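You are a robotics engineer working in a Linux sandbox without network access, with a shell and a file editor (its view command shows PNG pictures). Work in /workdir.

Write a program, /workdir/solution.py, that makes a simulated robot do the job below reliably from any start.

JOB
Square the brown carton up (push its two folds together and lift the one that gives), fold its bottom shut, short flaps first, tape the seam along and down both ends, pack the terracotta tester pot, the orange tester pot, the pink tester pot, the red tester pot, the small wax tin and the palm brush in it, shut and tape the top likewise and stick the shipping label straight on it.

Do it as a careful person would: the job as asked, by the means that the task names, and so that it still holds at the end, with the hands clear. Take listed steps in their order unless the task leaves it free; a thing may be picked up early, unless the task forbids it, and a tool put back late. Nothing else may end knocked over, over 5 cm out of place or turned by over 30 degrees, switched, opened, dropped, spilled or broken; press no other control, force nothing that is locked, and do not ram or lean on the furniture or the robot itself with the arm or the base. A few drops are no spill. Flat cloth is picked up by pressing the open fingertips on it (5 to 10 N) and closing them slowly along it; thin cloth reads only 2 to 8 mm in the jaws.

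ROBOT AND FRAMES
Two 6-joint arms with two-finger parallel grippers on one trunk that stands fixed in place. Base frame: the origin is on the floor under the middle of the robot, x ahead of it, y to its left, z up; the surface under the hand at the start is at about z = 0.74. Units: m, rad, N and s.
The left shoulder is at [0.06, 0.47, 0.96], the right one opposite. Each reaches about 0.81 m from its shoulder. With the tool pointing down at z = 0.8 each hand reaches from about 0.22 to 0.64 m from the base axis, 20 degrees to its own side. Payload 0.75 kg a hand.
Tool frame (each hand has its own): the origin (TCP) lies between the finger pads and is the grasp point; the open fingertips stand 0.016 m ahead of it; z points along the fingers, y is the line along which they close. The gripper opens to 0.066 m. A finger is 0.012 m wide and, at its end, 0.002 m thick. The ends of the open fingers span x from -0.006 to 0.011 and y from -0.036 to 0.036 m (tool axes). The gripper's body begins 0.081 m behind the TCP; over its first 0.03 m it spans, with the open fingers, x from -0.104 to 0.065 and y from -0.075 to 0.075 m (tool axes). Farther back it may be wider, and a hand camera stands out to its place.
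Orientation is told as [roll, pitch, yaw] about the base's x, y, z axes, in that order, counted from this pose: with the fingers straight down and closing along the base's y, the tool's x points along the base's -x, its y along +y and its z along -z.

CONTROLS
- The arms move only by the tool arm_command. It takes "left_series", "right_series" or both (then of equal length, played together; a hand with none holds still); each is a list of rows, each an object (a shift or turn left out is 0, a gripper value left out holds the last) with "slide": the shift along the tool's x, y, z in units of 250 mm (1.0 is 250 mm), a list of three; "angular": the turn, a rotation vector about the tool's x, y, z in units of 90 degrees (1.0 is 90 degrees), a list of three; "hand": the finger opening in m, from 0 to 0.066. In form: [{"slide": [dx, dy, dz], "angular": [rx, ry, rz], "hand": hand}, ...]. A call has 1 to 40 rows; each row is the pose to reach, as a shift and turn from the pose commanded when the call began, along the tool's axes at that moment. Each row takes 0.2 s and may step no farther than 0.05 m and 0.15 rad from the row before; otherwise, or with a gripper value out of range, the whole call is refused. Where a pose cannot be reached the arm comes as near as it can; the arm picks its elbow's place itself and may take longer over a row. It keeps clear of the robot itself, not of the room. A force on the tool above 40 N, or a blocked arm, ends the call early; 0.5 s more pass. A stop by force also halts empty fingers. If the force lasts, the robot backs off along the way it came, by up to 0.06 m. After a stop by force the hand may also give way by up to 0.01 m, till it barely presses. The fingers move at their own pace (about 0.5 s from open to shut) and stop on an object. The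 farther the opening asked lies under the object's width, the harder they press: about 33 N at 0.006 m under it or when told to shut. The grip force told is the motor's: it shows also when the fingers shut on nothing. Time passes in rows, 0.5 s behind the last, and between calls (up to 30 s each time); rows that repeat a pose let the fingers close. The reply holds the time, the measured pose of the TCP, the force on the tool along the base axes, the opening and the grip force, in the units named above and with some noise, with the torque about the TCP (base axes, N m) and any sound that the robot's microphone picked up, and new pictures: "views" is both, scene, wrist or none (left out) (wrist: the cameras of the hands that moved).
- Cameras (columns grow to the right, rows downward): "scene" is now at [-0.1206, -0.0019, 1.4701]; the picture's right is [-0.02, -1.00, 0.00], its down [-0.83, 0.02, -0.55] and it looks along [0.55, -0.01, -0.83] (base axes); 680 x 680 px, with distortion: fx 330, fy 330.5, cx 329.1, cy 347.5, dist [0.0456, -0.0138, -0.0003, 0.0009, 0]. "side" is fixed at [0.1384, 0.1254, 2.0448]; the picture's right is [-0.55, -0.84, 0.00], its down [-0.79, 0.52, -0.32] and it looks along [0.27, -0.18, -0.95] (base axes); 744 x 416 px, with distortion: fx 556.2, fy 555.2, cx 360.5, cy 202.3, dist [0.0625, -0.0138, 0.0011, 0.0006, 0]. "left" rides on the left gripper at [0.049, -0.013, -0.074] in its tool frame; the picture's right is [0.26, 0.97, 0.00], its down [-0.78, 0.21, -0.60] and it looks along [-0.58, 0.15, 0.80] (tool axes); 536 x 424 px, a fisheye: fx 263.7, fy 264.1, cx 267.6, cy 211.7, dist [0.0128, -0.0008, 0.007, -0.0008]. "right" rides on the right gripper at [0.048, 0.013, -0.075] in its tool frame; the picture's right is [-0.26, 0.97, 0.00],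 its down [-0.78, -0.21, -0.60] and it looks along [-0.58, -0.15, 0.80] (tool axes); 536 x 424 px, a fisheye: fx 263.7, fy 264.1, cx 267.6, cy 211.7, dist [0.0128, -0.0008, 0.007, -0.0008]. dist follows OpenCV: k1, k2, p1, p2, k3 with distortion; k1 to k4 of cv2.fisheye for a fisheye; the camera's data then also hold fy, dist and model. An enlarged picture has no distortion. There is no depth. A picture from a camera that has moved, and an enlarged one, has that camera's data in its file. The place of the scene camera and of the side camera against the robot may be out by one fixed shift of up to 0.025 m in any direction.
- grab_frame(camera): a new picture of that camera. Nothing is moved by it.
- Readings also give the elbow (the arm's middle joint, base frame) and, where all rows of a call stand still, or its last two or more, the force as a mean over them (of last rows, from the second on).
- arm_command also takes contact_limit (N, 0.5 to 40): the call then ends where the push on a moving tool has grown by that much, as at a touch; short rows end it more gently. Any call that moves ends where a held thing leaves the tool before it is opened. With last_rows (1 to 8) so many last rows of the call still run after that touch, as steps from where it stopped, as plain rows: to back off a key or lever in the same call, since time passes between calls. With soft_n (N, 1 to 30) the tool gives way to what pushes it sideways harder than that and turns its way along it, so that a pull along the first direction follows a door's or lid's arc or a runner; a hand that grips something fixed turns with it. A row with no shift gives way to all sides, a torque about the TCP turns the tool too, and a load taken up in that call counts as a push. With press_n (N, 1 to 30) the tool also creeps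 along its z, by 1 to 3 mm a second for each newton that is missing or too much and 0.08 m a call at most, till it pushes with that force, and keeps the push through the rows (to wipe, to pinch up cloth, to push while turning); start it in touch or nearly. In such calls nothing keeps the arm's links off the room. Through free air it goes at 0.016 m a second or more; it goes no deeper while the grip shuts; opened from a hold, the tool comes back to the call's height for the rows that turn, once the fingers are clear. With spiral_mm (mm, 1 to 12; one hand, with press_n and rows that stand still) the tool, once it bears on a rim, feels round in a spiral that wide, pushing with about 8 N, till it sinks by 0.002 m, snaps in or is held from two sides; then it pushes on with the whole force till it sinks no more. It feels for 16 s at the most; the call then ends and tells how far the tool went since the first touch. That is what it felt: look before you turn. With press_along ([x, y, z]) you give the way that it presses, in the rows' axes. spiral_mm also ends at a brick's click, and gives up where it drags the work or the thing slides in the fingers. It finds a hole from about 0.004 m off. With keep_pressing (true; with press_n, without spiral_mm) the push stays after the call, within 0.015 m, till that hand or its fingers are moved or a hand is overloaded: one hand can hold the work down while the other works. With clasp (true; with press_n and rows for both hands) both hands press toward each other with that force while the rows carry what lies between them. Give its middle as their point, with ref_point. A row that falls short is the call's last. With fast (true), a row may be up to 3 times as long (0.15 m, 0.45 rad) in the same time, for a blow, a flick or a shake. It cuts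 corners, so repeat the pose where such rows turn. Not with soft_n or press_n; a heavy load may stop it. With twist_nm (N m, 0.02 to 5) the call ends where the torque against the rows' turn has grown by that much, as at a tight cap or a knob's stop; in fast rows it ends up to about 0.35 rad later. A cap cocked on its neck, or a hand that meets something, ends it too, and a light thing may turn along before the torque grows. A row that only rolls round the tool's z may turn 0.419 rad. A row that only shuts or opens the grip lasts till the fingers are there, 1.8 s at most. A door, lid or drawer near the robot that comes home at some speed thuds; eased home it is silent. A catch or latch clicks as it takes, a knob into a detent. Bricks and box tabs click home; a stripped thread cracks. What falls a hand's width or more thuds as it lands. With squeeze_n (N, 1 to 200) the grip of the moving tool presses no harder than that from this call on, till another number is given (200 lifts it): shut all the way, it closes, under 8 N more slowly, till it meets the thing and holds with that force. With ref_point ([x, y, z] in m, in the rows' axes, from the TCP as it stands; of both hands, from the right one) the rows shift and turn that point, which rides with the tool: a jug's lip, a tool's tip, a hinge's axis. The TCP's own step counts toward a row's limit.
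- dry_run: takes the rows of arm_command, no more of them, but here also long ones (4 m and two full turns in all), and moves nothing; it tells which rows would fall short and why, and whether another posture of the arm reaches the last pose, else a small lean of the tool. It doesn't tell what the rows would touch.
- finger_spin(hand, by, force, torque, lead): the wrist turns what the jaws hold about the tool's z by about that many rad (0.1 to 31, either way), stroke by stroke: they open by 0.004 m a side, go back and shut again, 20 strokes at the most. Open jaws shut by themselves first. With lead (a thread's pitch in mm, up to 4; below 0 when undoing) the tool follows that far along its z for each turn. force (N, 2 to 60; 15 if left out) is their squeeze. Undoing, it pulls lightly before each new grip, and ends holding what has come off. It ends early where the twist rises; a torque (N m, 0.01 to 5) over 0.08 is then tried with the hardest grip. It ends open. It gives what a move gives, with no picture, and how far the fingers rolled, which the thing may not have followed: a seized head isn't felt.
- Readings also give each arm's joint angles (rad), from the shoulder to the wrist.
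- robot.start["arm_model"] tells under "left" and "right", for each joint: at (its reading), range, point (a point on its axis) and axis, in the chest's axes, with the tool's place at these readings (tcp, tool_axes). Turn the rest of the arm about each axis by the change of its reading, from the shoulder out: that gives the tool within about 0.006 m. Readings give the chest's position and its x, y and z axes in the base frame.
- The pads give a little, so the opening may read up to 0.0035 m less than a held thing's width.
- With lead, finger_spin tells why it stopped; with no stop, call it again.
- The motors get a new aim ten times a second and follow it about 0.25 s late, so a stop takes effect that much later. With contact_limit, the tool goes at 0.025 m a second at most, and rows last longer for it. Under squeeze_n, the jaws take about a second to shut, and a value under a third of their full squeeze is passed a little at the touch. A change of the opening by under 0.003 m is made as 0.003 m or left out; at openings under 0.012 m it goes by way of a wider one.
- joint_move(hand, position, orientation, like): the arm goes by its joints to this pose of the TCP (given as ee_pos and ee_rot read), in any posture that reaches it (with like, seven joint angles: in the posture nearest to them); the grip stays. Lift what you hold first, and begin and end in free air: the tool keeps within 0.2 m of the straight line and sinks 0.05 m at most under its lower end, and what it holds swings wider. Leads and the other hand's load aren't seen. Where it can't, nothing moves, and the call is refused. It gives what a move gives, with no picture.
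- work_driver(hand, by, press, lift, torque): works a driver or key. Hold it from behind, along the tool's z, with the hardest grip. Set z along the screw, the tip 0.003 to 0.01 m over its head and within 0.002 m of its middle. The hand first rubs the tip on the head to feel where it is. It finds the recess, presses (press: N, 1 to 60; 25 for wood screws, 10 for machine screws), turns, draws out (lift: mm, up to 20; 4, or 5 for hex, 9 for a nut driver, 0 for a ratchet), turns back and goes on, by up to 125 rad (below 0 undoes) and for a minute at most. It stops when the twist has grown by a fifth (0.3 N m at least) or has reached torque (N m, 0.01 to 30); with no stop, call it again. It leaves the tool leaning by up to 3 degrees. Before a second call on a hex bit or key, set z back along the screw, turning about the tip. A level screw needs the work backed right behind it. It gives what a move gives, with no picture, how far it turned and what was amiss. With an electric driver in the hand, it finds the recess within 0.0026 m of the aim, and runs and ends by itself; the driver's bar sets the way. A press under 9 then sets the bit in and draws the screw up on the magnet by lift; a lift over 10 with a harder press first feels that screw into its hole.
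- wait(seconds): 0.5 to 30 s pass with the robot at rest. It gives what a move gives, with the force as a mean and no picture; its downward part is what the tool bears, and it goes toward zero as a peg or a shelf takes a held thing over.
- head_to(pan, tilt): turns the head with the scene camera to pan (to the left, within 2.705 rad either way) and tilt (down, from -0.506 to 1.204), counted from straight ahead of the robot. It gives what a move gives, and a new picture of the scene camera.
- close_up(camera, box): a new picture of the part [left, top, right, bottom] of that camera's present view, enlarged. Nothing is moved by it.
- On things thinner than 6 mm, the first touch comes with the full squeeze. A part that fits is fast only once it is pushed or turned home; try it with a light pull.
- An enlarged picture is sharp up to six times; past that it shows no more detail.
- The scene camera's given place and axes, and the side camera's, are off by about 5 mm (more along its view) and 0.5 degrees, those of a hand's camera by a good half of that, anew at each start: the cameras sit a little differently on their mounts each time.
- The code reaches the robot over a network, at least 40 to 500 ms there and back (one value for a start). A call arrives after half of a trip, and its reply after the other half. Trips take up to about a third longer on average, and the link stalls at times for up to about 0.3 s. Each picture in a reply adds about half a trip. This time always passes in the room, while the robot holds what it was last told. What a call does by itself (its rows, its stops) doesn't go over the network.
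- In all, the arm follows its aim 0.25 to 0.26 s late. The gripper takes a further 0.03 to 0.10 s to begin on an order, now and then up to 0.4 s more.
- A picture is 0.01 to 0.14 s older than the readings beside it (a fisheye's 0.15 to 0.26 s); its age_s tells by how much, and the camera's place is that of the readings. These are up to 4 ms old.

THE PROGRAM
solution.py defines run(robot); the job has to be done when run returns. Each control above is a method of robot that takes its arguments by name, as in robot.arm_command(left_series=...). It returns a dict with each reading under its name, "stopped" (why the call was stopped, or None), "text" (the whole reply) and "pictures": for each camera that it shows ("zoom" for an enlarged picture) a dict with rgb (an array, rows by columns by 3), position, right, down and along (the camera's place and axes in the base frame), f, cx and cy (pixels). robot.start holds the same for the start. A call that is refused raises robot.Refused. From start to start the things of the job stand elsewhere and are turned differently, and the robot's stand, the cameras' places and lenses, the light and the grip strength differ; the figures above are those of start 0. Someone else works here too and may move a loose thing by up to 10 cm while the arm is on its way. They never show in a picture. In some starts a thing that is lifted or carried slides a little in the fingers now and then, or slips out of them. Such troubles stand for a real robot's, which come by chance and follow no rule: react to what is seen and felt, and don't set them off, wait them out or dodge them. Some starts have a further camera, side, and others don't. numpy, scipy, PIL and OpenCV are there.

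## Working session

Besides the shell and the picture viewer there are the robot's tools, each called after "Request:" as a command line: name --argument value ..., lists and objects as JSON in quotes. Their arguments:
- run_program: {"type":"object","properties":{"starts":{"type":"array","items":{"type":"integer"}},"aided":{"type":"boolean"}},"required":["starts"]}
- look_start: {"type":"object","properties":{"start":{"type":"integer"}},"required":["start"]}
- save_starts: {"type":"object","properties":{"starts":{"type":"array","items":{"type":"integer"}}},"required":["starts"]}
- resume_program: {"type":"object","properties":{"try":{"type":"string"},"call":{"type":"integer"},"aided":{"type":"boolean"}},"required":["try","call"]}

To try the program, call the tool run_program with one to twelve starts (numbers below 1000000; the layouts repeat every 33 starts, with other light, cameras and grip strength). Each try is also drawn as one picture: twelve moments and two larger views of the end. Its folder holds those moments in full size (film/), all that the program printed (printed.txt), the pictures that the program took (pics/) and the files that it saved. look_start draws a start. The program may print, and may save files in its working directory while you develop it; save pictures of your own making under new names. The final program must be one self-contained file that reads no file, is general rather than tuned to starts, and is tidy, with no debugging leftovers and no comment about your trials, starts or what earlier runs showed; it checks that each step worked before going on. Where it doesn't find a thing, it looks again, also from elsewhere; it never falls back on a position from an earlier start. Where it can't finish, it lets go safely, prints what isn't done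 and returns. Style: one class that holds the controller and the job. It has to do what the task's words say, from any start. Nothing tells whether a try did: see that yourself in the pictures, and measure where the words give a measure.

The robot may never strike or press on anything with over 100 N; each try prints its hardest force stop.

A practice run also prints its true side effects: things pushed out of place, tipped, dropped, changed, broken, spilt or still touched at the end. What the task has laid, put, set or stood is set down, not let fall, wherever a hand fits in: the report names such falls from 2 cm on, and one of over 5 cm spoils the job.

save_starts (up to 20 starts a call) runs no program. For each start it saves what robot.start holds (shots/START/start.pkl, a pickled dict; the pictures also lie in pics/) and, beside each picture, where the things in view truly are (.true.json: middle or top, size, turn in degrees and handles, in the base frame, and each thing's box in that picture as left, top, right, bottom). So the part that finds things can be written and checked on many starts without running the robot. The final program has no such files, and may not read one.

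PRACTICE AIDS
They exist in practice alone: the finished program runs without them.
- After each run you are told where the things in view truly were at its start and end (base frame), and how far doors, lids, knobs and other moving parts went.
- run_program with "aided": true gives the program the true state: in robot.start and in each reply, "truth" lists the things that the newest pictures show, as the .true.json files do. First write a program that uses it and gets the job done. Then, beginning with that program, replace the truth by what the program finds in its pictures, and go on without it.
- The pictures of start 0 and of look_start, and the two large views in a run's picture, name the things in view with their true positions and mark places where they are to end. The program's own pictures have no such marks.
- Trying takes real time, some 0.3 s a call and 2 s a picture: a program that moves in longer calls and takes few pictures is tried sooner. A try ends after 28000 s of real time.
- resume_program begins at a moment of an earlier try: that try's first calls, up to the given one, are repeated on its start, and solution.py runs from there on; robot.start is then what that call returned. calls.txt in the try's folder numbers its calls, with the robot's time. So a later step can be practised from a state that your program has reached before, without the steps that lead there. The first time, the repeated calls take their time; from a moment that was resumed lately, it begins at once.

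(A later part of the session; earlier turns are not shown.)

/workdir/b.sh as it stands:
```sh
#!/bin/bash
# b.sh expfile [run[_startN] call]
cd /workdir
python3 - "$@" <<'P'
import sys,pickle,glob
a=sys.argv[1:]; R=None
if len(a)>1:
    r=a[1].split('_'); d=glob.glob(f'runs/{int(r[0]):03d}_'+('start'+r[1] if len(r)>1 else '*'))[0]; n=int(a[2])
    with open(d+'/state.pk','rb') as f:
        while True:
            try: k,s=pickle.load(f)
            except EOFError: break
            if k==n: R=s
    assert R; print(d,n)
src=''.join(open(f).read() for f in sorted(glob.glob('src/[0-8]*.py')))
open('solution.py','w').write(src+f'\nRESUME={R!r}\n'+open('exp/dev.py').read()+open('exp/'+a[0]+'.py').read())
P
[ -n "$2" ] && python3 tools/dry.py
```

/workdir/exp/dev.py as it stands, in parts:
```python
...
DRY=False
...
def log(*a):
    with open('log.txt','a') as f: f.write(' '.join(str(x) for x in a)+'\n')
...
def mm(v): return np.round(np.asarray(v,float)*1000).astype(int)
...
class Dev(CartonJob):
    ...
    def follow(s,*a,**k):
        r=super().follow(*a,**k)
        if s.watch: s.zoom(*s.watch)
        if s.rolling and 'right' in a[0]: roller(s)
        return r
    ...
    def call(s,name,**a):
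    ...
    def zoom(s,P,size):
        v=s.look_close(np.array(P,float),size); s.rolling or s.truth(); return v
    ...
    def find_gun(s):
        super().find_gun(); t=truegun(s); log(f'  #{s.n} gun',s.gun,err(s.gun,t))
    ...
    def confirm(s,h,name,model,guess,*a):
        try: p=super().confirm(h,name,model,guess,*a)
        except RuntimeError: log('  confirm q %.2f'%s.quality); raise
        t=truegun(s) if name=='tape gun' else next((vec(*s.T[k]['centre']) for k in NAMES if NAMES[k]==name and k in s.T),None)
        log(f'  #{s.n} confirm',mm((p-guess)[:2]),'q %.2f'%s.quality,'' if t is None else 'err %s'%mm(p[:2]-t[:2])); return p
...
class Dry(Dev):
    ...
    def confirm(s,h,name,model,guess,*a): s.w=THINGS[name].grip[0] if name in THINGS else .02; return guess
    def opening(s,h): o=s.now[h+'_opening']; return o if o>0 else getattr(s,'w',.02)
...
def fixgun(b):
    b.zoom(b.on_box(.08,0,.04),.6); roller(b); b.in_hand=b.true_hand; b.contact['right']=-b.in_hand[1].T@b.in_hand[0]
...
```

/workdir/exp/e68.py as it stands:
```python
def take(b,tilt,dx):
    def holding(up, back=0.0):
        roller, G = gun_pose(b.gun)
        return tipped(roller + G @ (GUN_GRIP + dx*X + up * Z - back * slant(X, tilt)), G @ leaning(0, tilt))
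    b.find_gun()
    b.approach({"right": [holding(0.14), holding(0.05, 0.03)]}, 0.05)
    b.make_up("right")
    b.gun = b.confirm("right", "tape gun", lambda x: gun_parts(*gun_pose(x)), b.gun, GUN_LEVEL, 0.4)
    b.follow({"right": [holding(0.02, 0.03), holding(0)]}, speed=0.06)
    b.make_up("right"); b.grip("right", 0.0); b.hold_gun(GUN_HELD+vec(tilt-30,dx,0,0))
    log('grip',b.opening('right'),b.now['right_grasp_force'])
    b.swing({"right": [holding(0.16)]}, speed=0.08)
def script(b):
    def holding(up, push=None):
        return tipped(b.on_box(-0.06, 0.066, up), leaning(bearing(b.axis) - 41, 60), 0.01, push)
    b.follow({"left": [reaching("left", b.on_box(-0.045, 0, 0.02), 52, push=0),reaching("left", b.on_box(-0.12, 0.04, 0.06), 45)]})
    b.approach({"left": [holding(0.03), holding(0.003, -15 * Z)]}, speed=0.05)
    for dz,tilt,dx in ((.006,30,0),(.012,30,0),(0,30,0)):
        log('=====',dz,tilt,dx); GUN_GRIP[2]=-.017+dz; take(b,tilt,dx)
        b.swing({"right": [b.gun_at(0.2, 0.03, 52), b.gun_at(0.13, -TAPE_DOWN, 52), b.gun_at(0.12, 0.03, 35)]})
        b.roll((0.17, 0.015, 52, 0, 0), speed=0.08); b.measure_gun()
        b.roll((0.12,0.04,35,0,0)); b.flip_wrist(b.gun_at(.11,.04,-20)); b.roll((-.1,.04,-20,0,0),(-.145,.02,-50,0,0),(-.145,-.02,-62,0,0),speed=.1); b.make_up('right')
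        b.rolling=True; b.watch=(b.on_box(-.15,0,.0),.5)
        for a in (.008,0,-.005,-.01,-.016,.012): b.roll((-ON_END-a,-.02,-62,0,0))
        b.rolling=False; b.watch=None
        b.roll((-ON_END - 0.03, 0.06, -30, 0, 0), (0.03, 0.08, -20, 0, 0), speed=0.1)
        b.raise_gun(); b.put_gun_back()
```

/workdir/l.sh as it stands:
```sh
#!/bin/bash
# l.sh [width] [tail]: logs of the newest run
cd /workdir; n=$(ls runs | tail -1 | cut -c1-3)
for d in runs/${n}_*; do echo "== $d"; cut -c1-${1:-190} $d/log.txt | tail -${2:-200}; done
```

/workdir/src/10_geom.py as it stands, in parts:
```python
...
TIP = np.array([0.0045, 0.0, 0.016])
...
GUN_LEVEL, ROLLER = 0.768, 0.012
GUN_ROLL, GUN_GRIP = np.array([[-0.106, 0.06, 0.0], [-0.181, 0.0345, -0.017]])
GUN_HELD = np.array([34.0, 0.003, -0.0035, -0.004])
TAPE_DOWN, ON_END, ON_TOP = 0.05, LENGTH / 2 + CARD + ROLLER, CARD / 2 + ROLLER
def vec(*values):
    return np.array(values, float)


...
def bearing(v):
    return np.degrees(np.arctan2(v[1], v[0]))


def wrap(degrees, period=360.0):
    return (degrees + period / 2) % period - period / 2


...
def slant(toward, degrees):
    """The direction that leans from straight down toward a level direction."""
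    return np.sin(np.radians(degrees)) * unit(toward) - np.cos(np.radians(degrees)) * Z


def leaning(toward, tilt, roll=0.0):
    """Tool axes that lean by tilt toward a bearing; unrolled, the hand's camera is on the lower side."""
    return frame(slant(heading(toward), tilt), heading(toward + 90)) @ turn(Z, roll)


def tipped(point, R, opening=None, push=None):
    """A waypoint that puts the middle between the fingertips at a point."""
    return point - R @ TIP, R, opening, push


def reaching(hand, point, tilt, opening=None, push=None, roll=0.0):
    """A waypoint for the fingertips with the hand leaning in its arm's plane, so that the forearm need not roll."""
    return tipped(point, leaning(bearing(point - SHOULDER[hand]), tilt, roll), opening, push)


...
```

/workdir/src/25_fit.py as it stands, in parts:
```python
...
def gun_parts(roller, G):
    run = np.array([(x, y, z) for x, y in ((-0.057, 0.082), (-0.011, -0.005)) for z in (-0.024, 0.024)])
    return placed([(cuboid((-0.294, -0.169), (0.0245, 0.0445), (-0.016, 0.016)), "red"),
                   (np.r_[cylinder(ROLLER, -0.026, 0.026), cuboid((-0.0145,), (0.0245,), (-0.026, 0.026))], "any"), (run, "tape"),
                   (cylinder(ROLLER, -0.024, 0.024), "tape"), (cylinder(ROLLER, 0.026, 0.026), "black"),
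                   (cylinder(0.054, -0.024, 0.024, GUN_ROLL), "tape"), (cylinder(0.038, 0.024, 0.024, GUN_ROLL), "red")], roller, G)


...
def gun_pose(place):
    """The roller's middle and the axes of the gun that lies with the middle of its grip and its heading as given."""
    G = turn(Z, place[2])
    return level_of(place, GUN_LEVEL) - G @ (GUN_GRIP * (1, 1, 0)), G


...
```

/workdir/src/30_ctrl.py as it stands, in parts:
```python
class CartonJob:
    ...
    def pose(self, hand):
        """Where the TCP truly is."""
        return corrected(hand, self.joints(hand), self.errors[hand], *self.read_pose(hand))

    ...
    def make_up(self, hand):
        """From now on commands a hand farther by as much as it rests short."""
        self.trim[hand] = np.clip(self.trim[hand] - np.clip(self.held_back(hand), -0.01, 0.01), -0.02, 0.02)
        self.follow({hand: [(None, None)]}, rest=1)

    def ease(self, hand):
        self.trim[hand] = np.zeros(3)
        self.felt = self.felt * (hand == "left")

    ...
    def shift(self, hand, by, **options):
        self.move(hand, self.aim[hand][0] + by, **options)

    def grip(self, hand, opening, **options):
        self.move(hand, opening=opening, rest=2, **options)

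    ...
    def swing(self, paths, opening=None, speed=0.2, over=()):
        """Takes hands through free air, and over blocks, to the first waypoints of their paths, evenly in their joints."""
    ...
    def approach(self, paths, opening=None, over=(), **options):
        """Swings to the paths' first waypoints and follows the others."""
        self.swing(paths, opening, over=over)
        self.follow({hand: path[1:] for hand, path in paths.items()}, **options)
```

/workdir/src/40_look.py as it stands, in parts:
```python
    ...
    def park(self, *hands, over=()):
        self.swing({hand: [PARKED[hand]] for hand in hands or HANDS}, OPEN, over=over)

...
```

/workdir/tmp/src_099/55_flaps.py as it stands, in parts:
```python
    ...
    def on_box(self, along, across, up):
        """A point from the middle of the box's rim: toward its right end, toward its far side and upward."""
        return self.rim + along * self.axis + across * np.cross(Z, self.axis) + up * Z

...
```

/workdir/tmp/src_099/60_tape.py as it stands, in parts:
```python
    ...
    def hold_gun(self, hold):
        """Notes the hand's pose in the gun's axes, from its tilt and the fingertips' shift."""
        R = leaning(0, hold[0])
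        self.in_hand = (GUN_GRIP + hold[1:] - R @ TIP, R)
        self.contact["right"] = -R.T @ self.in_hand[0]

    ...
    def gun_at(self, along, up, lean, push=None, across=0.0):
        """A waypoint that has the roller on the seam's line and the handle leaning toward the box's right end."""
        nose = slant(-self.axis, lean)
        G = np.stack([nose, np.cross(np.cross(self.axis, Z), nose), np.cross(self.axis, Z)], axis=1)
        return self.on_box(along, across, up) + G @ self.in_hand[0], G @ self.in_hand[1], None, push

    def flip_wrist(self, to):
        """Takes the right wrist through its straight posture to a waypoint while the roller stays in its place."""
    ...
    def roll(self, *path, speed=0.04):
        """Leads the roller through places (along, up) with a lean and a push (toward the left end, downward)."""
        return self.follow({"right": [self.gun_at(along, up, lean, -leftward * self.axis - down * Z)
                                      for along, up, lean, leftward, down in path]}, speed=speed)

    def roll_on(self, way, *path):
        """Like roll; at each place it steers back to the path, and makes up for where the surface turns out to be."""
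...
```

Request:
run_program --starts '[13,1]'

```text
start 13: the program ran to its end; ended at 15 s after 12 calls; force stops 0; side effects: none; picture: runs/105_start13/film.png
truly, at the start (base frame, m): terracotta tester pot middle [0.391, 0.027, 0.766], turned 76.0 degrees; brown carton inside top [0.411, -0.214, 0.823], turned -103.0 degrees; orange tester pot middle [0.321, 0.031, 0.766], turned -10.0 degrees; pink tester pot middle [0.407, 0.108, 0.766], turned -172.0 degrees; red tester pot middle [0.545, -0.05, 0.766], turned -48.0 degrees; small wax tin middle [0.547, 0.117, 0.754], turned -179.0 degrees; palm brush middle [0.421, -0.045, 0.771], turned 142.0 degrees; shipping label middle [0.636, 0.055, 0.815], turned -97.0 degrees; brown carton left wall middle [0.461, -0.194, 0.748], turned to 2.0 degrees (shut 90.0, open 0.0); brown carton back wall middle [0.419, -0.38, 0.751], turned to 178.0 degrees (shut 90.0, open 0.0); brown carton front bottom flap middle [0.365, -0.204, 0.742], turned to 0.0 degrees (shut 90.0, open 0.0); brown carton left bottom flap middle [0.375, -0.175, 0.748], turned to 0.0 degrees (shut 90.0, open 0.0); brown carton back bottom flap middle [0.33, -0.36, 0.751], turned to 0.0 degrees (shut 90.0, open 0.0); brown carton left top flap middle [0.546, -0.214, 0.748], turned to 0.0 degrees (shut 90.0, open 0.0); brown carton front top flap middle [0.543, -0.244, 0.742], turned to 0.0 degrees (shut 90.0, open 0.0); brown carton back top flap middle [0.508, -0.4, 0.751], turned to 0.0 degrees (shut 90.0, open 0.0)
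truly, at the end (base frame, m): terracotta tester pot middle [0.391, 0.027, 0.766], turned 76.0 degrees; brown carton inside top [0.411, -0.214, 0.823], turned -103.0 degrees; orange tester pot middle [0.321, 0.031, 0.766], turned -10.0 degrees; pink tester pot middle [0.407, 0.108, 0.766], turned -172.0 degrees; red tester pot middle [0.545, -0.05, 0.766], turned -48.0 degrees; small wax tin middle [0.547, 0.117, 0.754], turned -179.0 degrees; palm brush middle [0.421, -0.045, 0.771], turned 142.0 degrees; shipping label middle [0.636, 0.055, 0.815], turned -97.0 degrees; brown carton left wall middle [0.461, -0.194, 0.748], turned to 2.0 degrees (shut 90.0, open 0.0); brown carton back wall middle [0.419, -0.38, 0.751], turned to 178.0 degrees (shut 90.0, open 0.0); brown carton front bottom flap middle [0.365, -0.204, 0.742], turned to 0.0 degrees (shut 90.0, open 0.0); brown carton left bottom flap middle [0.375, -0.175, 0.748], turned to 0.0 degrees (shut 90.0, open 0.0); brown carton back bottom flap middle [0.33, -0.36, 0.751], turned to 0.0 degrees (shut 90.0, open 0.0); brown carton left top flap middle [0.546, -0.214, 0.748], turned to 0.0 degrees (shut 90.0, open 0.0); brown carton front top flap middle [0.543, -0.244, 0.742], turned to 0.0 degrees (shut 90.0, open 0.0); brown carton back top flap middle [0.508, -0.4, 0.751], turned to 0.0 degrees (shut 90.0, open 0.0)
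truly, parts that move: brown carton left wall turns from 90 (shut) to 0 (open) degrees: 2 at the start, 2 to 2 on the way, 2 at the end; brown carton back wall turns from 90 (shut) to 0 (open) degrees: 178 at the start, 178 to 178 on the way, 178 at the end; brown carton front bottom flap turns from 90 (shut) to 0 (open) degrees: 0 at the start, 0 to 0 on the way, 0 at the end; brown carton left bottom flap turns from 90 (shut) to 0 (open) degrees: 0 at the start, 0 to 0 on the way, 0 at the end; brown carton back bottom flap turns from 90 (shut) to 0 (open) degrees: 0 at the start, 0 to 0 on the way, 0 at the end; brown carton left top flap turns from 90 (shut) to 0 (open) degrees: 0 at the start, 0 to 0 on the way, 0 at the end; brown carton front top flap turns from 90 (shut) to 0 (open) degrees: 0 at the start, 0 to 0 on the way, 0 at the end; brown carton back top flap turns from 90 (shut) to 0 (open) degrees: 0 at the start, 0 to 0 on the way, 0 at the end

start 1: the program ran to its end; ended at 18 s after 12 calls; force stops 0; side effects: none; picture: runs/105_start1/film.png
truly, at the start (base frame, m): brown carton middle [0.419, -0.204, 0.742], turned -86.0 degrees; terracotta tester pot middle [0.334, -0.029, 0.766], turned -31.0 degrees; brown carton inside top [0.374, -0.207, 0.823], turned -86.0 degrees; orange tester pot middle [0.353, 0.105, 0.766], turned -20.0 degrees; pink tester pot middle [0.303, 0.196, 0.766], turned -135.0 degrees; red tester pot middle [0.539, 0.071, 0.766], turned 92.0 degrees; small wax tin middle [0.429, 0.147, 0.754], turned 89.0 degrees; palm brush middle [0.451, -0.007, 0.771], turned -180.0 degrees; shipping label middle [0.631, 0.092, 0.815], turned -74.0 degrees; brown carton left bottom flap middle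 [0.33, -0.18, 0.748], turned to 0.0 degrees (shut 90.0, open 0.0); brown carton front bottom flap middle [0.328, -0.21, 0.742], turned to 0.0 degrees (shut 90.0, open 0.0); brown carton left wall middle [0.417, -0.174, 0.748], turned to 2.0 degrees (shut 90.0, open 0.0); brown carton back bottom flap middle [0.338, -0.37, 0.751], turned to 0.0 degrees (shut 90.0, open 0.0); brown carton left top flap middle [0.504, -0.168, 0.748], turned to 0.0 degrees (shut 90.0, open 0.0); brown carton front top flap middle [0.51, -0.198, 0.742], turned to 0.0 degrees (shut 90.0, open 0.0); brown carton back wall middle [0.43, -0.364, 0.751], turned to 178.0 degrees (shut 90.0, open 0.0)
truly, at the end (base frame, m): brown carton middle [0.419, -0.204, 0.742], turned -86.0 degrees; terracotta tester pot middle [0.334, -0.029, 0.766], turned -31.0 degrees; brown carton inside top [0.374, -0.207, 0.823], turned -86.0 degrees; orange tester pot middle [0.353, 0.105, 0.766], turned -20.0 degrees; pink tester pot middle [0.303, 0.196, 0.766], turned -135.0 degrees; red tester pot middle [0.539, 0.071, 0.766], turned 92.0 degrees; small wax tin middle [0.429, 0.147, 0.754], turned 89.0 degrees; palm brush middle [0.451, -0.007, 0.771], turned -180.0 degrees; shipping label middle [0.631, 0.092, 0.815], turned -74.0 degrees; brown carton left bottom flap middle [0.33, -0.18, 0.748], turned to 0.0 degrees (shut 90.0, open 0.0); brown carton front bottom flap middle [0.328, -0.21, 0.742], turned to 0.0 degrees (shut 90.0, open 0.0); brown carton left wall middle [0.417, -0.174, 0.748], turned to 2.0 degrees (shut 90.0, open 0.0); brown carton back bottom flap middle [0.338, -0.37, 0.751], turned to 0.0 degrees (shut 90.0, open 0.0); brown carton left top flap middle [0.504, -0.168, 0.748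], turned to 0.0 degrees (shut 90.0, open 0.0); brown carton front top flap middle [0.51, -0.198, 0.742], turned to 0.0 degrees (shut 90.0, open 0.0); brown carton back wall middle [0.43, -0.364, 0.751], turned to 178.0 degrees (shut 90.0, open 0.0)
truly, parts that move: brown carton left bottom flap turns from 90 (shut) to 0 (open) degrees: 0 at the start, 0 to 0 on the way, 0 at the end; brown carton front bottom flap turns from 90 (shut) to 0 (open) degrees: 0 at the start, 0 to 0 on the way, 0 at the end; brown carton left wall turns from 90 (shut) to 0 (open) degrees: 2 at the start, 2 to 2 on the way, 2 at the end; brown carton back bottom flap turns from 90 (shut) to 0 (open) degrees: 0 at the start, 0 to 0 on the way, 0 at the end; brown carton left top flap turns from 90 (shut) to 0 (open) degrees: 0 at the start, 0 to 0 on the way, 0 at the end; brown carton front top flap turns from 90 (shut) to 0 (open) degrees: 0 at the start, 0 to 0 on the way, 0 at the end; brown carton back wall turns from 90 (shut) to 0 (open) degrees: 178 at the start, 178 to 178 on the way, 178 at the end
```

```bash
cd /workdir; ./l.sh 170
```

```text
== runs/105_start1
left 19.1
right 18.4
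18.8
18.4
end #12 t=18 real=8
== runs/105_start13
left 15.6
right 17.6
17.3
17.9
end #12 t=15 real=7
```

```bash
cd /workdir; python3 - <<'P'
s=open('exp/e68.py').read()
s=s.replace('b.grip("right", 0.0); b.hold_gun','b.grip("right", 0.0); log(b.now["right_grasp_force"]); b.grip("right", 0.0,squeeze_n=200); b.hold_gun')
s=s.replace("((.006,30,0),(.012,30,0),(0,30,0))","((0,30,0),(-.004,30,0))")
open('exp/e68.py','w').write(s)
P
./b.sh e68 102_13 351
```

```text
runs/102_start13 351
DRY t=193 ok
```

Request:
resume_program --try "102_start13" --call 351 --aided true

```text
start 13: the program ran to its end; ended at 789 s after 48 calls; force stops 0; side effects: kit carton back bottom is still touched; picture: runs/106_start13/film.png
truly, at the start (base frame, m): terracotta tester pot middle [0.391, 0.027, 0.766], turned 76.0 degrees; brown carton inside top [0.411, -0.214, 0.823], turned -103.0 degrees; orange tester pot middle [0.321, 0.031, 0.766], turned -10.0 degrees; pink tester pot middle [0.407, 0.108, 0.766], turned -172.0 degrees; red tester pot middle [0.545, -0.05, 0.766], turned -48.0 degrees; small wax tin middle [0.547, 0.117, 0.754], turned -179.0 degrees; palm brush middle [0.421, -0.045, 0.771], turned 142.0 degrees; shipping label middle [0.636, 0.055, 0.815], turned -97.0 degrees; brown carton left wall middle [0.461, -0.194, 0.748], turned to 2.0 degrees (shut 90.0, open 0.0); brown carton back wall middle [0.419, -0.38, 0.751], turned to 178.0 degrees (shut 90.0, open 0.0); brown carton front bottom flap middle [0.365, -0.204, 0.742], turned to 0.0 degrees (shut 90.0, open 0.0); brown carton left bottom flap middle [0.375, -0.175, 0.748], turned to 0.0 degrees (shut 90.0, open 0.0); brown carton back bottom flap middle [0.33, -0.36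, 0.751], turned to 0.0 degrees (shut 90.0, open 0.0); brown carton left top flap middle [0.546, -0.214, 0.748], turned to 0.0 degrees (shut 90.0, open 0.0); brown carton front top flap middle [0.543, -0.244, 0.742], turned to 0.0 degrees (shut 90.0, open 0.0); brown carton back top flap middle [0.508, -0.4, 0.751], turned to 0.0 degrees (shut 90.0, open 0.0)
truly, at the end (base frame, m): brown carton middle [0.326, -0.222, 0.871], turned -59.0 degrees; terracotta tester pot middle [0.391, 0.027, 0.766], turned 76.0 degrees; brown carton inside top [0.396, -0.179, 0.916], turned -59.0 degrees; orange tester pot middle [0.326, 0.109, 0.766], turned -16.0 degrees; pink tester pot middle [0.407, 0.108, 0.766], turned -172.0 degrees; red tester pot middle [0.49, 0.059, 0.766], turned -104.0 degrees; small wax tin middle [0.547, 0.117, 0.754], turned -179.0 degrees; palm brush middle [0.611, -0.062, 0.771], turned -175.0 degrees; shipping label middle [0.636, 0.055, 0.815], turned -97.0 degrees; brown carton left bottom flap middle [0.36, -0.121, 0.918], turned to 90.0 degrees (shut 90.0, open 0.0); brown carton back bottom flap middle [0.433, -0.162, 0.922], turned to 90.3 degrees (shut 90.0, open 0.0); brown carton back wall middle [0.468, -0.141, 0.871], turned to 91.6 degrees (shut 90.0, open 0.0); brown carton left wall middle [0.339, -0.085, 0.871], turned to 88.4 degrees (shut 90.0, open 0.0); red tape gun middle [0.525, -0.689, 0.769], turned 9.0 degrees; brown carton front bottom flap middle [0.361, -0.201, 0.922], turned to 90.1 degrees (shut 90.0, open 0.0); brown carton right bottom flap middle [0.435, -0.242, 0.918], turned to 90.0 degrees (shut 90.0, open 0.0)
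truly, parts that move: brown carton left wall turns from 90 (shut) to 0 (open) degrees: 2 at the start, 2 to 88.4 on the way, 88.4 at the end; brown carton back wall turns from 90 (shut) to 0 (open) degrees: 178 at the start, 91.6 to 178 on the way, 91.6 at the end; brown carton front bottom flap turns from 90 (shut) to 0 (open) degrees: 0 at the start, 0 to 90.3 on the way, 90.1 at the end; brown carton left bottom flap turns from 90 (shut) to 0 (open) degrees: 0 at the start, 0 to 90 on the way, 90 at the end; brown carton back bottom flap turns from 90 (shut) to 0 (open) degrees: 0 at the start, 0 to 90.3 on the way, 90.3 at the end; brown carton left top flap turns from 90 (shut) to 0 (open) degrees: 0 at the start, 0 to 0 on the way, -0 at the end; brown carton front top flap turns from 90 (shut) to 0 (open) degrees: 0 at the start, 0 to 0 on the way, 0 at the end; brown carton back top flap turns from 90 (shut) to 0 (open) degrees: 0 at the start, 0 to 0 on the way, 0 at the end
```

```bash
cd /workdir; ./l.sh 170
```

```text
== runs/106_start13
===== 0 30 0
  #358 gun [ 0.458 -0.676 -9.532] 
  #363 confirm [2 0] q 0.68 err [-4 -4]
21.2
grip 0.022 22.1
  hold q 0.84 39.3 [-1 -5 -3]
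  #374 [167  15   2] true [164  17   7] ax [-3 -2] lean 53 rot [ 0 -1 -1] F [10  6 -7] box 0 o22.0 rip rip rip rip rip rip rip rip rip rip snap
  #380 [-133    1  -22] true [-138    3  -24] ax [0 1] lean -62 rot [0 0 0] F [-15   8  -5] box 0 o22.0
  #382 [-125    1  -21] true [-131    3  -25] ax [0 1] lean -61 rot [ 0  0 -1] F [-14   8  -5] box 0 o22.0
  #384 [-120    2  -22] true [-125    4  -24] ax [0 1] lean -62 rot [0 0 0] F [-14   9  -5] box 0 o22.0
  #386 [-119    1  -22] true [-126    4  -27] ax [0 0] lean -60 rot [ 1  0 -2] F [-16   9  -5] box 0 o22.0
  #388 [-116    1  -23] true [-127    2  -30] ax [0 0] lean -59 rot [ 1 -1 -3] F [-16   7  -5] box 0 o22.2
  #390 [-137    1  -19] true [-147    2  -26] ax [-1  0] lean -59 rot [ 1  0 -3] F [13 -7 -5] box 0 o22.0
#395 t=777 real=90 > put_gun_back
   #399 ['stopped in row 7 (right hand): the held thing left the tool; the commanded pose is now the measured one']
   #399 heard ['thud']
#399 !! put_gun_back: stopped in row 7 (right hand): the held thing left the tool; the commanded pose is now the measured one
line 1951, in run line 2019, in script line 1595, in put_gun_back line 857, in swing line 876, in lead_joints line 1884, in play line 806, in play RuntimeError: stopped i
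end #399 t=789 real=101
```

```bash
cd /workdir; ls runs/106_start13/pics | grep png | tr '\n' ' '; ls runs/106_start13/film | tr '\n' ' '; python3 tools/m.py last -k zoom,right -c 4 -s 420
```

```text
400_zoom.png 405_zoom.png 406_zoom.png 407_zoom.png 412_right.png 424_zoom.png 430_zoom.png 432_zoom.png 434_zoom.png 436_zoom.png 438_zoom.png 440_zoom.png 00_694s.png 01_694s.png 02_731s.png 03_731s.png 04_731s.png 05_731s.png 06_775s.png 07_775s.png 08_775s.png 09_775s.png 10_789s.png 11_789s.png runs/106_start13 12
```

View /workdir/tmp/m.png

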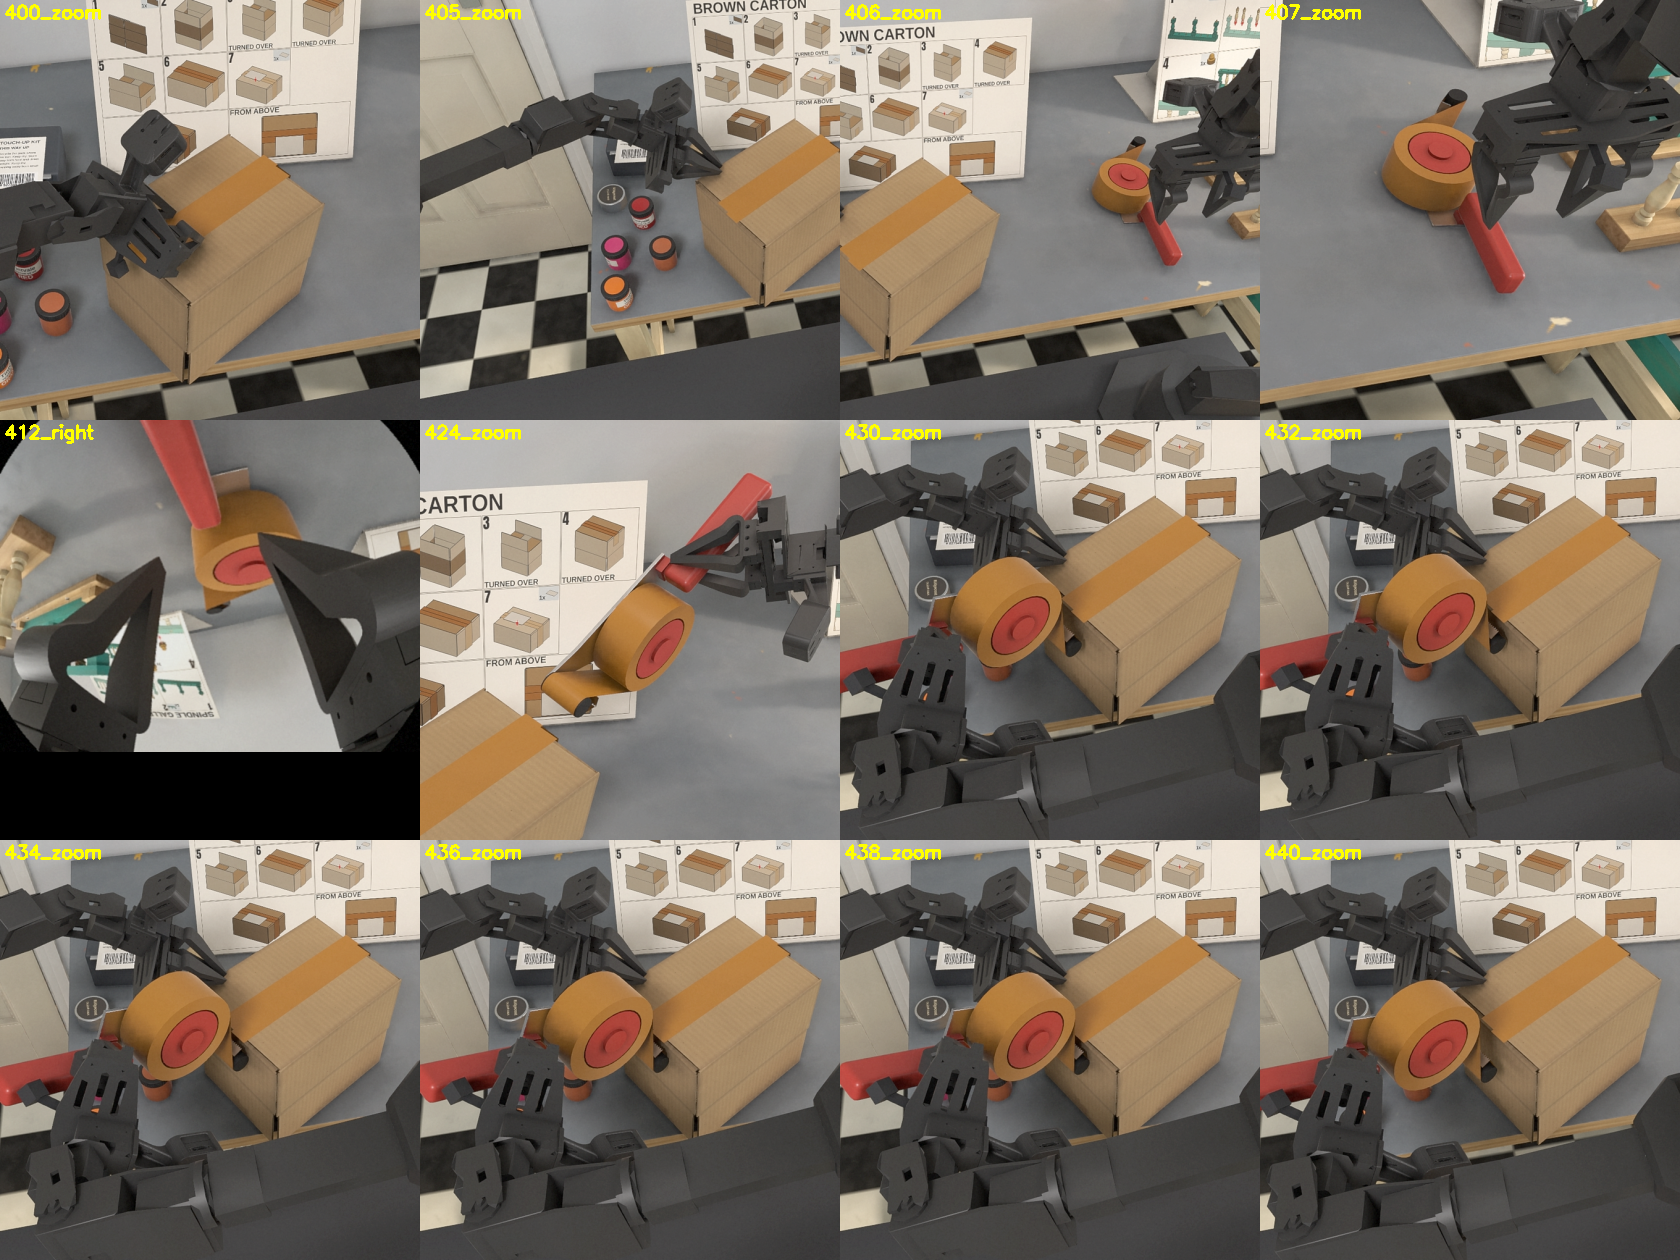

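```bash
cd /workdir; cat >> exp/dev.py <<'E'
def inhand(b,tag=''):
    p,R=b.pose('right'); b.rolling=True; b.zoom(p,.5); b.rolling=False; t=b.T.get('red tape gun')
    if DRY or not t: return
    G=R@b.in_hand[1].T
    def res(v):
        H=G@Rotation.from_rotvec(v).as_matrix()
        return np.r_[(H@vec(-.0935,-.018,0)-(vec(*t['handles'][0])-t['centre']))/.0005,(np.degrees(np.arccos(H[2,2]))-t['tilt'])/.3,wrap(bearing(H[:,0])-t['yaw'])*np.hypot(*H[:2,0])/.3,v/.2]
    H=G@Rotation.from_rotvec(least_squares(res,np.zeros(3)).x).as_matrix(); tr=t["centre"]+H@vec(.142,-.050,0); M=H.T@R
    log(f"  {tag} t={b.now['time_s']:.0f} tip",mm(H.T@(p+R@TIP-tr)),'tilt %.1f twist %.1f roll %.1f'%(np.degrees(np.arctan2(M[0,2],-M[2,2])),np.degrees(M[0,1]),np.degrees(M[2,1])),'o%.1f'%(b.opening('right')*1e3))
E
cat > exp/e70.py <<'E'
def script(b):
    for dz,tilt,dx in ((0,30,0),(-.004,30,0),(-.008,30,0),(-.004,36,0),(-.008,22,0),(-.004,30,.005)):
        log('=====',dz,tilt,dx)
        def holding(up, back=0.0):
            roller, G = gun_pose(b.gun)
            return tipped(roller + G @ (GUN_GRIP + dx*X + (dz+up) * Z - back * slant(X, tilt)), G @ leaning(0, tilt))
        try:
            b.find_gun()
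            b.approach({"right": [holding(0.14), holding(0.05, 0.03)]}, 0.05)
            b.make_up("right")
            b.gun = b.confirm("right", "tape gun", lambda x: gun_parts(*gun_pose(x)), b.gun, GUN_LEVEL, 0.4)
            b.follow({"right": [holding(0.02, 0.03), holding(0)]}, speed=0.06)
            b.make_up("right"); b.grip("right", 0.0); b.hold_gun(GUN_HELD+vec(tilt-30,dx,0,dz)); inhand(b,'shut'); b.contact['right']=TIP
            b.follow({"right": [holding(0.06)]}, speed=0.06); inhand(b,'up')
            for k in range(2): b.call('wait',seconds=5); inhand(b)
            b.follow({"right": [holding(0.0)]}, speed=0.06)
        except RuntimeError as e: log(str(e)[:70])
        b.grip('right',.05); b.ease('right'); b.shift('right',.08*Z); b.park('right')
E
./b.sh e70 102_13 351
```

```text
runs/102_start13 351
DRY t=177 ok
```

Request:
resume_program --try "102_start13" --call 351 --aided true

```text
start 13: the program ran to its end; ended at 908 s after 138 calls; force stops 0; side effects: kit carton back bottom is still touched; kit carton front bottom is still touched; picture: runs/107_start13/film.png
truly, at the start (base frame, m): terracotta tester pot middle [0.391, 0.027, 0.766], turned 76.0 degrees; brown carton inside top [0.411, -0.214, 0.823], turned -103.0 degrees; orange tester pot middle [0.321, 0.031, 0.766], turned -10.0 degrees; pink tester pot middle [0.407, 0.108, 0.766], turned -172.0 degrees; red tester pot middle [0.545, -0.05, 0.766], turned -48.0 degrees; small wax tin middle [0.547, 0.117, 0.754], turned -179.0 degrees; palm brush middle [0.421, -0.045, 0.771], turned 142.0 degrees; shipping label middle [0.636, 0.055, 0.815], turned -97.0 degrees; brown carton left wall middle [0.461, -0.194, 0.748], turned to 2.0 degrees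 (shut 90.0, open 0.0); brown carton back wall middle [0.419, -0.38, 0.751], turned to 178.0 degrees (shut 90.0, open 0.0); brown carton front bottom flap middle [0.365, -0.204, 0.742], turned to 0.0 degrees (shut 90.0, open 0.0); brown carton left bottom flap middle [0.375, -0.175, 0.748], turned to 0.0 degrees (shut 90.0, open 0.0); brown carton back bottom flap middle [0.33, -0.36, 0.751], turned to 0.0 degrees (shut 90.0, open 0.0); brown carton left top flap middle [0.546, -0.214, 0.748], turned to 0.0 degrees (shut 90.0, open 0.0); brown carton front top flap middle [0.543, -0.244, 0.742], turned to 0.0 degrees (shut 90.0, open 0.0); brown carton back top flap middle [0.508, -0.4, 0.751], turned to 0.0 degrees (shut 90.0, open 0.0)
truly, at the end (base frame, m): brown carton middle [0.325, -0.223, 0.871], turned -59.0 degrees; terracotta tester pot middle [0.391, 0.027, 0.766], turned 76.0 degrees; brown carton inside top [0.394, -0.18, 0.916], turned -59.0 degrees; orange tester pot middle [0.326, 0.109, 0.766], turned -16.0 degrees; pink tester pot middle [0.407, 0.108, 0.766], turned -172.0 degrees; red tester pot middle [0.49, 0.059, 0.766], turned -104.0 degrees; small wax tin middle [0.547, 0.117, 0.754], turned -179.0 degrees; palm brush middle [0.611, -0.062, 0.771], turned -175.0 degrees; shipping label middle [0.636, 0.055, 0.815], turned -97.0 degrees; brown carton left bottom flap middle [0.358, -0.122, 0.918], turned to 90.0 degrees (shut 90.0, open 0.0); brown carton front bottom flap middle [0.359, -0.201, 0.922], turned to 90.3 degrees (shut 90.0, open 0.0); brown carton back bottom flap middle [0.432, -0.162, 0.922], turned to 90.3 degrees (shut 90.0, open 0.0); brown carton left wall middle [0.338, -0.086, 0.871], turned to 88.4 degrees (shut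 90.0, open 0.0); brown carton back wall middle [0.467, -0.141, 0.871], turned to 91.6 degrees (shut 90.0, open 0.0); brown carton right bottom flap middle [0.433, -0.242, 0.918], turned to 90.0 degrees (shut 90.0, open 0.0); brown carton left top flap middle [0.338, -0.086, 0.784], turned to -0.0 degrees (shut 90.0, open 0.0)
truly, parts that move: brown carton left wall turns from 90 (shut) to 0 (open) degrees: 2 at the start, 2 to 88.4 on the way, 88.4 at the end; brown carton back wall turns from 90 (shut) to 0 (open) degrees: 178 at the start, 91.6 to 178 on the way, 91.6 at the end; brown carton front bottom flap turns from 90 (shut) to 0 (open) degrees: 0 at the start, 0 to 90.3 on the way, 90.3 at the end; brown carton left bottom flap turns from 90 (shut) to 0 (open) degrees: 0 at the start, 0 to 90 on the way, 90 at the end; brown carton back bottom flap turns from 90 (shut) to 0 (open) degrees: 0 at the start, 0 to 90.3 on the way, 90.3 at the end; brown carton left top flap turns from 90 (shut) to 0 (open) degrees: 0 at the start, 0 to 0 on the way, -0 at the end; brown carton front top flap turns from 90 (shut) to 0 (open) degrees: 0 at the start, 0 to 0 on the way, 0 at the end; brown carton back top flap turns from 90 (shut) to 0 (open) degrees: 0 at the start, 0 to 0 on the way, 0 at the end
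```

```bash
cd /workdir; ./l.sh 130 | grep -v "confirm\| gun \["
```

```text
== runs/107_start13
===== 0 30 0
  shut t=707 tip [-183   29  -19] tilt 29.8 twist 0.2 roll -0.1 o22.0
  up t=709 tip [-182   30  -19] tilt 38.8 twist -0.2 roll 2.5 o22.0
   t=715 tip [-182   29  -18] tilt 38.9 twist -0.0 roll 0.2 o22.0
   t=720 tip [-181   30  -19] tilt 39.1 twist -0.4 roll 0.0 o22.0
===== -0.004 30 0
  shut t=742 tip [-181   29  -22] tilt 29.9 twist -0.4 roll -0.0 o22.0
  up t=744 tip [-180   30  -23] tilt 36.8 twist 0.1 roll 0.5 o22.0
   t=750 tip [-180   30  -22] tilt 36.9 twist 0.2 roll 0.4 o22.0
   t=755 tip [-180   28  -22] tilt 36.9 twist 0.1 roll -1.6 o22.0
===== -0.008 30 0
  shut t=777 tip [-184   29  -26] tilt 29.8 twist -0.7 roll -0.2 o22.0
  up t=779 tip [-184   29  -26] tilt 34.1 twist 0.1 roll -0.0 o22.0
   t=785 tip [-184   29  -27] tilt 34.3 twist 0.1 roll -0.2 o22.0
   t=790 tip [-184   29  -26] tilt 34.5 twist 0.0 roll -0.3 o22.0
===== -0.004 36 0
  shut t=813 tip [-182   30  -22] tilt 36.2 twist -0.0 roll -0.2 o22.0
  up t=815 tip [-182   30  -22] tilt 36.5 twist 0.1 roll 0.5 o22.0
   t=821 tip [-182   29  -22] tilt 36.6 twist -0.0 roll 0.3 o22.0
   t=826 tip [-183   30  -22] tilt 36.7 twist 0.1 roll 0.3 o22.0
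===== -0.008 22 0
  shut t=850 tip [-183   29  -25] tilt 22.5 twist -0.2 roll -0.3 o22.0
  up t=851 tip [-182   29  -26] tilt 28.9 twist 0.2 roll 0.6 o22.0
   t=857 tip [-182   29  -25] tilt 34.9 twist 0.1 roll -0.9 o22.0
   t=863 tip [-182   29  -25] tilt 35.1 twist -0.1 roll -1.5 o22.0
===== -0.004 30 0.005
  shut t=886 tip [-178   30  -22] tilt 30.1 twist -0.9 roll -0.3 o22.0
  up t=887 tip [-177   28  -22] tilt 36.9 twist 0.1 roll -1.7 o22.0
   t=893 tip [-178   30  -23] tilt 36.2 twist -0.1 roll 1.4 o22.0
   t=898 tip [-178   30  -22] tilt 36.4 twist -0.0 roll 1.3 o22.0
end #489 t=908 real=251
```

```bash
cd /workdir; cat > exp/e71.py <<'E'
def take(b,tilt,dz,dx):
    def holding(up, back=0.0):
        roller, G = gun_pose(b.gun)
        return tipped(roller + G @ (GUN_GRIP + dx*X + (up+dz) * Z - back * slant(X, tilt)), G @ leaning(0, tilt))
    b.find_gun()
    b.approach({"right": [holding(0.14), holding(0.05, 0.03)]}, 0.05)
    b.make_up("right")
    b.gun = b.confirm("right", "tape gun", lambda x: gun_parts(*gun_pose(x)), b.gun, GUN_LEVEL, 0.4)
    b.follow({"right": [holding(0.02, 0.03), holding(0)]}, speed=0.06)
    b.make_up("right"); b.grip("right", 0.0); b.hold_gun(vec(36,dx,-.0035,dz))
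    b.swing({"right": [holding(0.16)]}, speed=0.08)
def script(b):
    def holding(up, push=None):
        return tipped(b.on_box(-0.06, 0.066, up), leaning(bearing(b.axis) - 41, 60), 0.01, push)
    b.follow({"left": [reaching("left", b.on_box(-0.045, 0, 0.02), 52, push=0),reaching("left", b.on_box(-0.12, 0.04, 0.06), 45)]})
    b.approach({"left": [holding(0.03), holding(0.003, -15 * Z)]}, speed=0.05)
    take(b,34,-.006,.003)
    b.swing({"right": [b.gun_at(0.2, 0.03, 52), b.gun_at(0.13, -TAPE_DOWN, 52), b.gun_at(0.12, 0.03, 35)]})
    b.roll((0.17, 0.015, 52, 0, 0), speed=0.08); inhand(b); DRY or fixgun(b)
    b.roll((0.12,0.04,35,0,0)); b.flip_wrist(b.gun_at(.11,.04,-20)); b.roll((-.1,.04,-20,0,0),(-.145,.02,-50,0,0),speed=.1)
    for lean in (-62,-76,-69,-62):
        log('==',lean); b.roll((-.14,-.012,lean,0,0),speed=.08); b.make_up('right')
        b.rolling=True; b.watch=(b.on_box(-.15,0,.0),.5); b.hn=len(b.heard)
        b.roll_on(b.axis, *((-ON_END, -down, lean, -2.5, 0.5) for down in (0.012, 0.02, 0.035, TAPE_DOWN)))
        b.rolling=False; b.watch=None; b.ease('right'); b.roll((-.15,-.05,lean,0,0),(-.22,-.0,lean,0,0),speed=.08); inhand(b)
E
./b.sh e71 102_13 351
```

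```text
runs/102_start13 351
DRY t=60 -43]  F [0 0 0] box [] o20.0 rip rip
  #382 [-99  -1 -55]  F [0 0 0] box [] o20.0 rip rip
line 1951, in run line 2026, in script line 1530, in roll line 1852, in follow line 810, in follow line 1884, in play line 787, in play line 769, in led_rows RuntimeError: the right hand can't reach [0.211 0.122 1.027]
end #382 t=60 real=0
```

```bash
cd /workdir; sed -i 's/(-.22,-.0,lean,0,0)/(-.155,-.01,lean,0,0)/; s/(-62,-76,-69,-62)/(-62,-74,-68,-56)/' exp/e71.py; ./b.sh e71 102_13 351
```

```text
runs/102_start13 351
DRY t=87 ok
```

Request:
resume_program --try "102_start13" --call 351 --aided true

```text
start 13: the program ran to its end; ended at 785 s after 74 calls; force stops 0; side effects: kit carton back bottom is still touched; kit gun is still touched; picture: runs/108_start13/film.png
truly, at the start (base frame, m): terracotta tester pot middle [0.391, 0.027, 0.766], turned 76.0 degrees; brown carton inside top [0.411, -0.214, 0.823], turned -103.0 degrees; orange tester pot middle [0.321, 0.031, 0.766], turned -10.0 degrees; pink tester pot middle [0.407, 0.108, 0.766], turned -172.0 degrees; red tester pot middle [0.545, -0.05, 0.766], turned -48.0 degrees; small wax tin middle [0.547, 0.117, 0.754], turned -179.0 degrees; palm brush middle [0.421, -0.045, 0.771], turned 142.0 degrees; shipping label middle [0.636, 0.055, 0.815], turned -97.0 degrees; brown carton left wall middle [0.461, -0.194, 0.748], turned to 2.0 degrees (shut 90.0, open 0.0); brown carton back wall middle [0.419, -0.38, 0.751], turned to 178.0 degrees (shut 90.0, open 0.0); brown carton front bottom flap middle [0.365, -0.204, 0.742], turned to 0.0 degrees (shut 90.0, open 0.0); brown carton left bottom flap middle [0.375, -0.175, 0.748],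 turned to 0.0 degrees (shut 90.0, open 0.0); brown carton back bottom flap middle [0.33, -0.36, 0.751], turned to 0.0 degrees (shut 90.0, open 0.0); brown carton left top flap middle [0.546, -0.214, 0.748], turned to 0.0 degrees (shut 90.0, open 0.0); brown carton front top flap middle [0.543, -0.244, 0.742], turned to 0.0 degrees (shut 90.0, open 0.0); brown carton back top flap middle [0.508, -0.4, 0.751], turned to 0.0 degrees (shut 90.0, open 0.0)
truly, at the end (base frame, m): brown carton middle [0.327, -0.221, 0.872], turned -59.0 degrees; terracotta tester pot middle [0.391, 0.027, 0.766], turned 76.0 degrees; brown carton inside top [0.397, -0.179, 0.916], turned -59.0 degrees; orange tester pot middle [0.326, 0.109, 0.766], turned -16.0 degrees; pink tester pot middle [0.407, 0.108, 0.766], turned -172.0 degrees; red tester pot middle [0.49, 0.059, 0.766], turned -104.0 degrees; small wax tin middle [0.547, 0.117, 0.754], turned -179.0 degrees; palm brush middle [0.611, -0.062, 0.771], turned -175.0 degrees; shipping label middle [0.636, 0.055, 0.815], turned -97.0 degrees; red tape gun middle [0.255, 0.026, 1.022], turned -61.0 degrees; brown carton left bottom flap middle [0.361, -0.12, 0.918], turned to 90.0 degrees (shut 90.0, open 0.0); brown carton back bottom flap middle [0.434, -0.161, 0.922], turned to 90.3 degrees (shut 90.0, open 0.0); brown carton back wall middle [0.469, -0.14, 0.871], turned to 91.5 degrees (shut 90.0, open 0.0); brown carton left wall middle [0.34, -0.085, 0.871], turned to 88.5 degrees (shut 90.0, open 0.0); brown carton front bottom flap middle [0.362, -0.2, 0.922], turned to 90.1 degrees (shut 90.0, open 0.0); brown carton right bottom flap middle [0.436, -0.241, 0.918], turned to 90.0 degrees (shut 90.0, open 0.0)
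truly, parts that move: brown carton left wall turns from 90 (shut) to 0 (open) degrees: 2 at the start, 2 to 88.5 on the way, 88.5 at the end; brown carton back wall turns from 90 (shut) to 0 (open) degrees: 178 at the start, 91.5 to 178 on the way, 91.5 at the end; brown carton front bottom flap turns from 90 (shut) to 0 (open) degrees: 0 at the start, 0 to 90.3 on the way, 90.1 at the end; brown carton left bottom flap turns from 90 (shut) to 0 (open) degrees: 0 at the start, 0 to 90 on the way, 90 at the end; brown carton back bottom flap turns from 90 (shut) to 0 (open) degrees: 0 at the start, 0 to 90.3 on the way, 90.3 at the end; brown carton left top flap turns from 90 (shut) to 0 (open) degrees: 0 at the start, 0 to 0 on the way, -0 at the end; brown carton front top flap turns from 90 (shut) to 0 (open) degrees: 0 at the start, 0 to 0 on the way, 0 at the end; brown carton back top flap turns from 90 (shut) to 0 (open) degrees: 0 at the start, 0 to 0 on the way, 0 at the end
```

```bash
cd /workdir; ./l.sh 150 | grep -v "confirm\| gun \["
```

```text
== runs/108_start13
   t=736 tip [-185   33  -21] tilt 34.7 twist -0.0 roll 0.8 o22.0
  #374 [170  -2   8] true [164  -4   5] ax [2 1] lean 52 rot [-1 -1  0] F [ 9  7 -5] box 0 o22.0 rip rip rip rip rip rip rip rip rip rip snap
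== -62
  #381 [-118    1  -13] true [-127   -2  -17] ax [-2  0] lean -60 rot [ 2  0 -3] F [-15   8  -6] box 0 o22.0
  #383 [-114   -1  -21] true [-127   -4  -29] ax [-2  0] lean -58 rot [ 2 -1 -4] F [-14   7  -6] box 0 o22.2
  #385 [-114   -1  -34] true [-126   -3  -42] ax [-2 -1] lean -58 rot [ 2 -1 -4] F [-3  0  0] box 0 o22.2
  #387 [-113   -1  -48] true [-127   -4  -59] ax [-3 -1] lean -57 rot [ 3 -1 -5] F [-3  1  0] box 0 o22.2
   t=760 tip [-181   32  -23] tilt 33.4 twist -5.0 roll -1.6 o22.5
== -74
  #393 [-116    2  -14] true [-127   -2  -28] ax [-3 -1] lean -69 rot [ 2 -1 -5] F [-15   9  -6] box 0 o22.5
  #395 [-113   -1  -21] true [-127   -7  -38] ax [-3 -2] lean -68 rot [ 4 -2 -7] F [-16   9  -7] box 0 o22.7
  #397 [-113   -1  -34] true [-127   -6  -50] ax [-3 -2] lean -68 rot [ 3 -1 -6] F [-4  0 -1] box 0 o22.5
  #399 [-113    0  -50] true [-127   -7  -67] ax [-4 -2] lean -68 rot [ 4 -2 -6] F [-5  0 -2] box 0 o22.5
   t=768 tip [-181   31  -23] tilt 32.9 twist -6.6 roll -3.3 o22.5
== -68
  #405 [-113    0  -10] true [-129   -6  -26] ax [-5 -2] lean -62 rot [ 4 -2 -6] F [-14   8  -7] box 0 o22.5
  #407 [-111   -1  -22] true [-127   -6  -39] ax [-4 -2] lean -61 rot [ 4 -2 -7] F [-15   9  -6] box 0 o22.7
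  #409 [-110   -1  -33] true [-128   -6  -51] ax [-5 -2] lean -61 rot [ 4 -2 -7] F [-2  1 -1] box 0 o22.7
  #411 [-110   -1  -49] true [-127   -6  -66] ax [-5 -2] lean -61 rot [ 4 -2 -7] F [-3  1 -1] box 0 o22.7
   t=776 tip [-182   32  -24] tilt 32.8 twist -6.8 roll -2.6 o22.7
== -56
  #417 [-111    1  -10] true [-130   -5  -24] ax [-5 -1] lean -51 rot [ 4 -2 -7] F [-10   5  -5] box 0 o22.7
  #419 [-107   -1  -18] true [-129   -7  -33] ax [-5 -1] lean -50 rot [ 4 -2 -7] F [-13   8  -5] box 0 o22.7
  #421 [-107   -1  -34] true [-129   -7  -48] ax [-5 -1] lean -49 rot [ 4 -2 -8] F [-2  1  0] box 0 o22.7
  #423 [-107    0  -49] true [-126   -7  -62] ax [-5 -1] lean -50 rot [ 4 -2 -7] F [-3  1 -1] box 0 o22.7
   t=785 tip [-181   32  -24] tilt 32.4 twist -7.1 roll -3.7 o22.7
end #425 t=785 real=128
```

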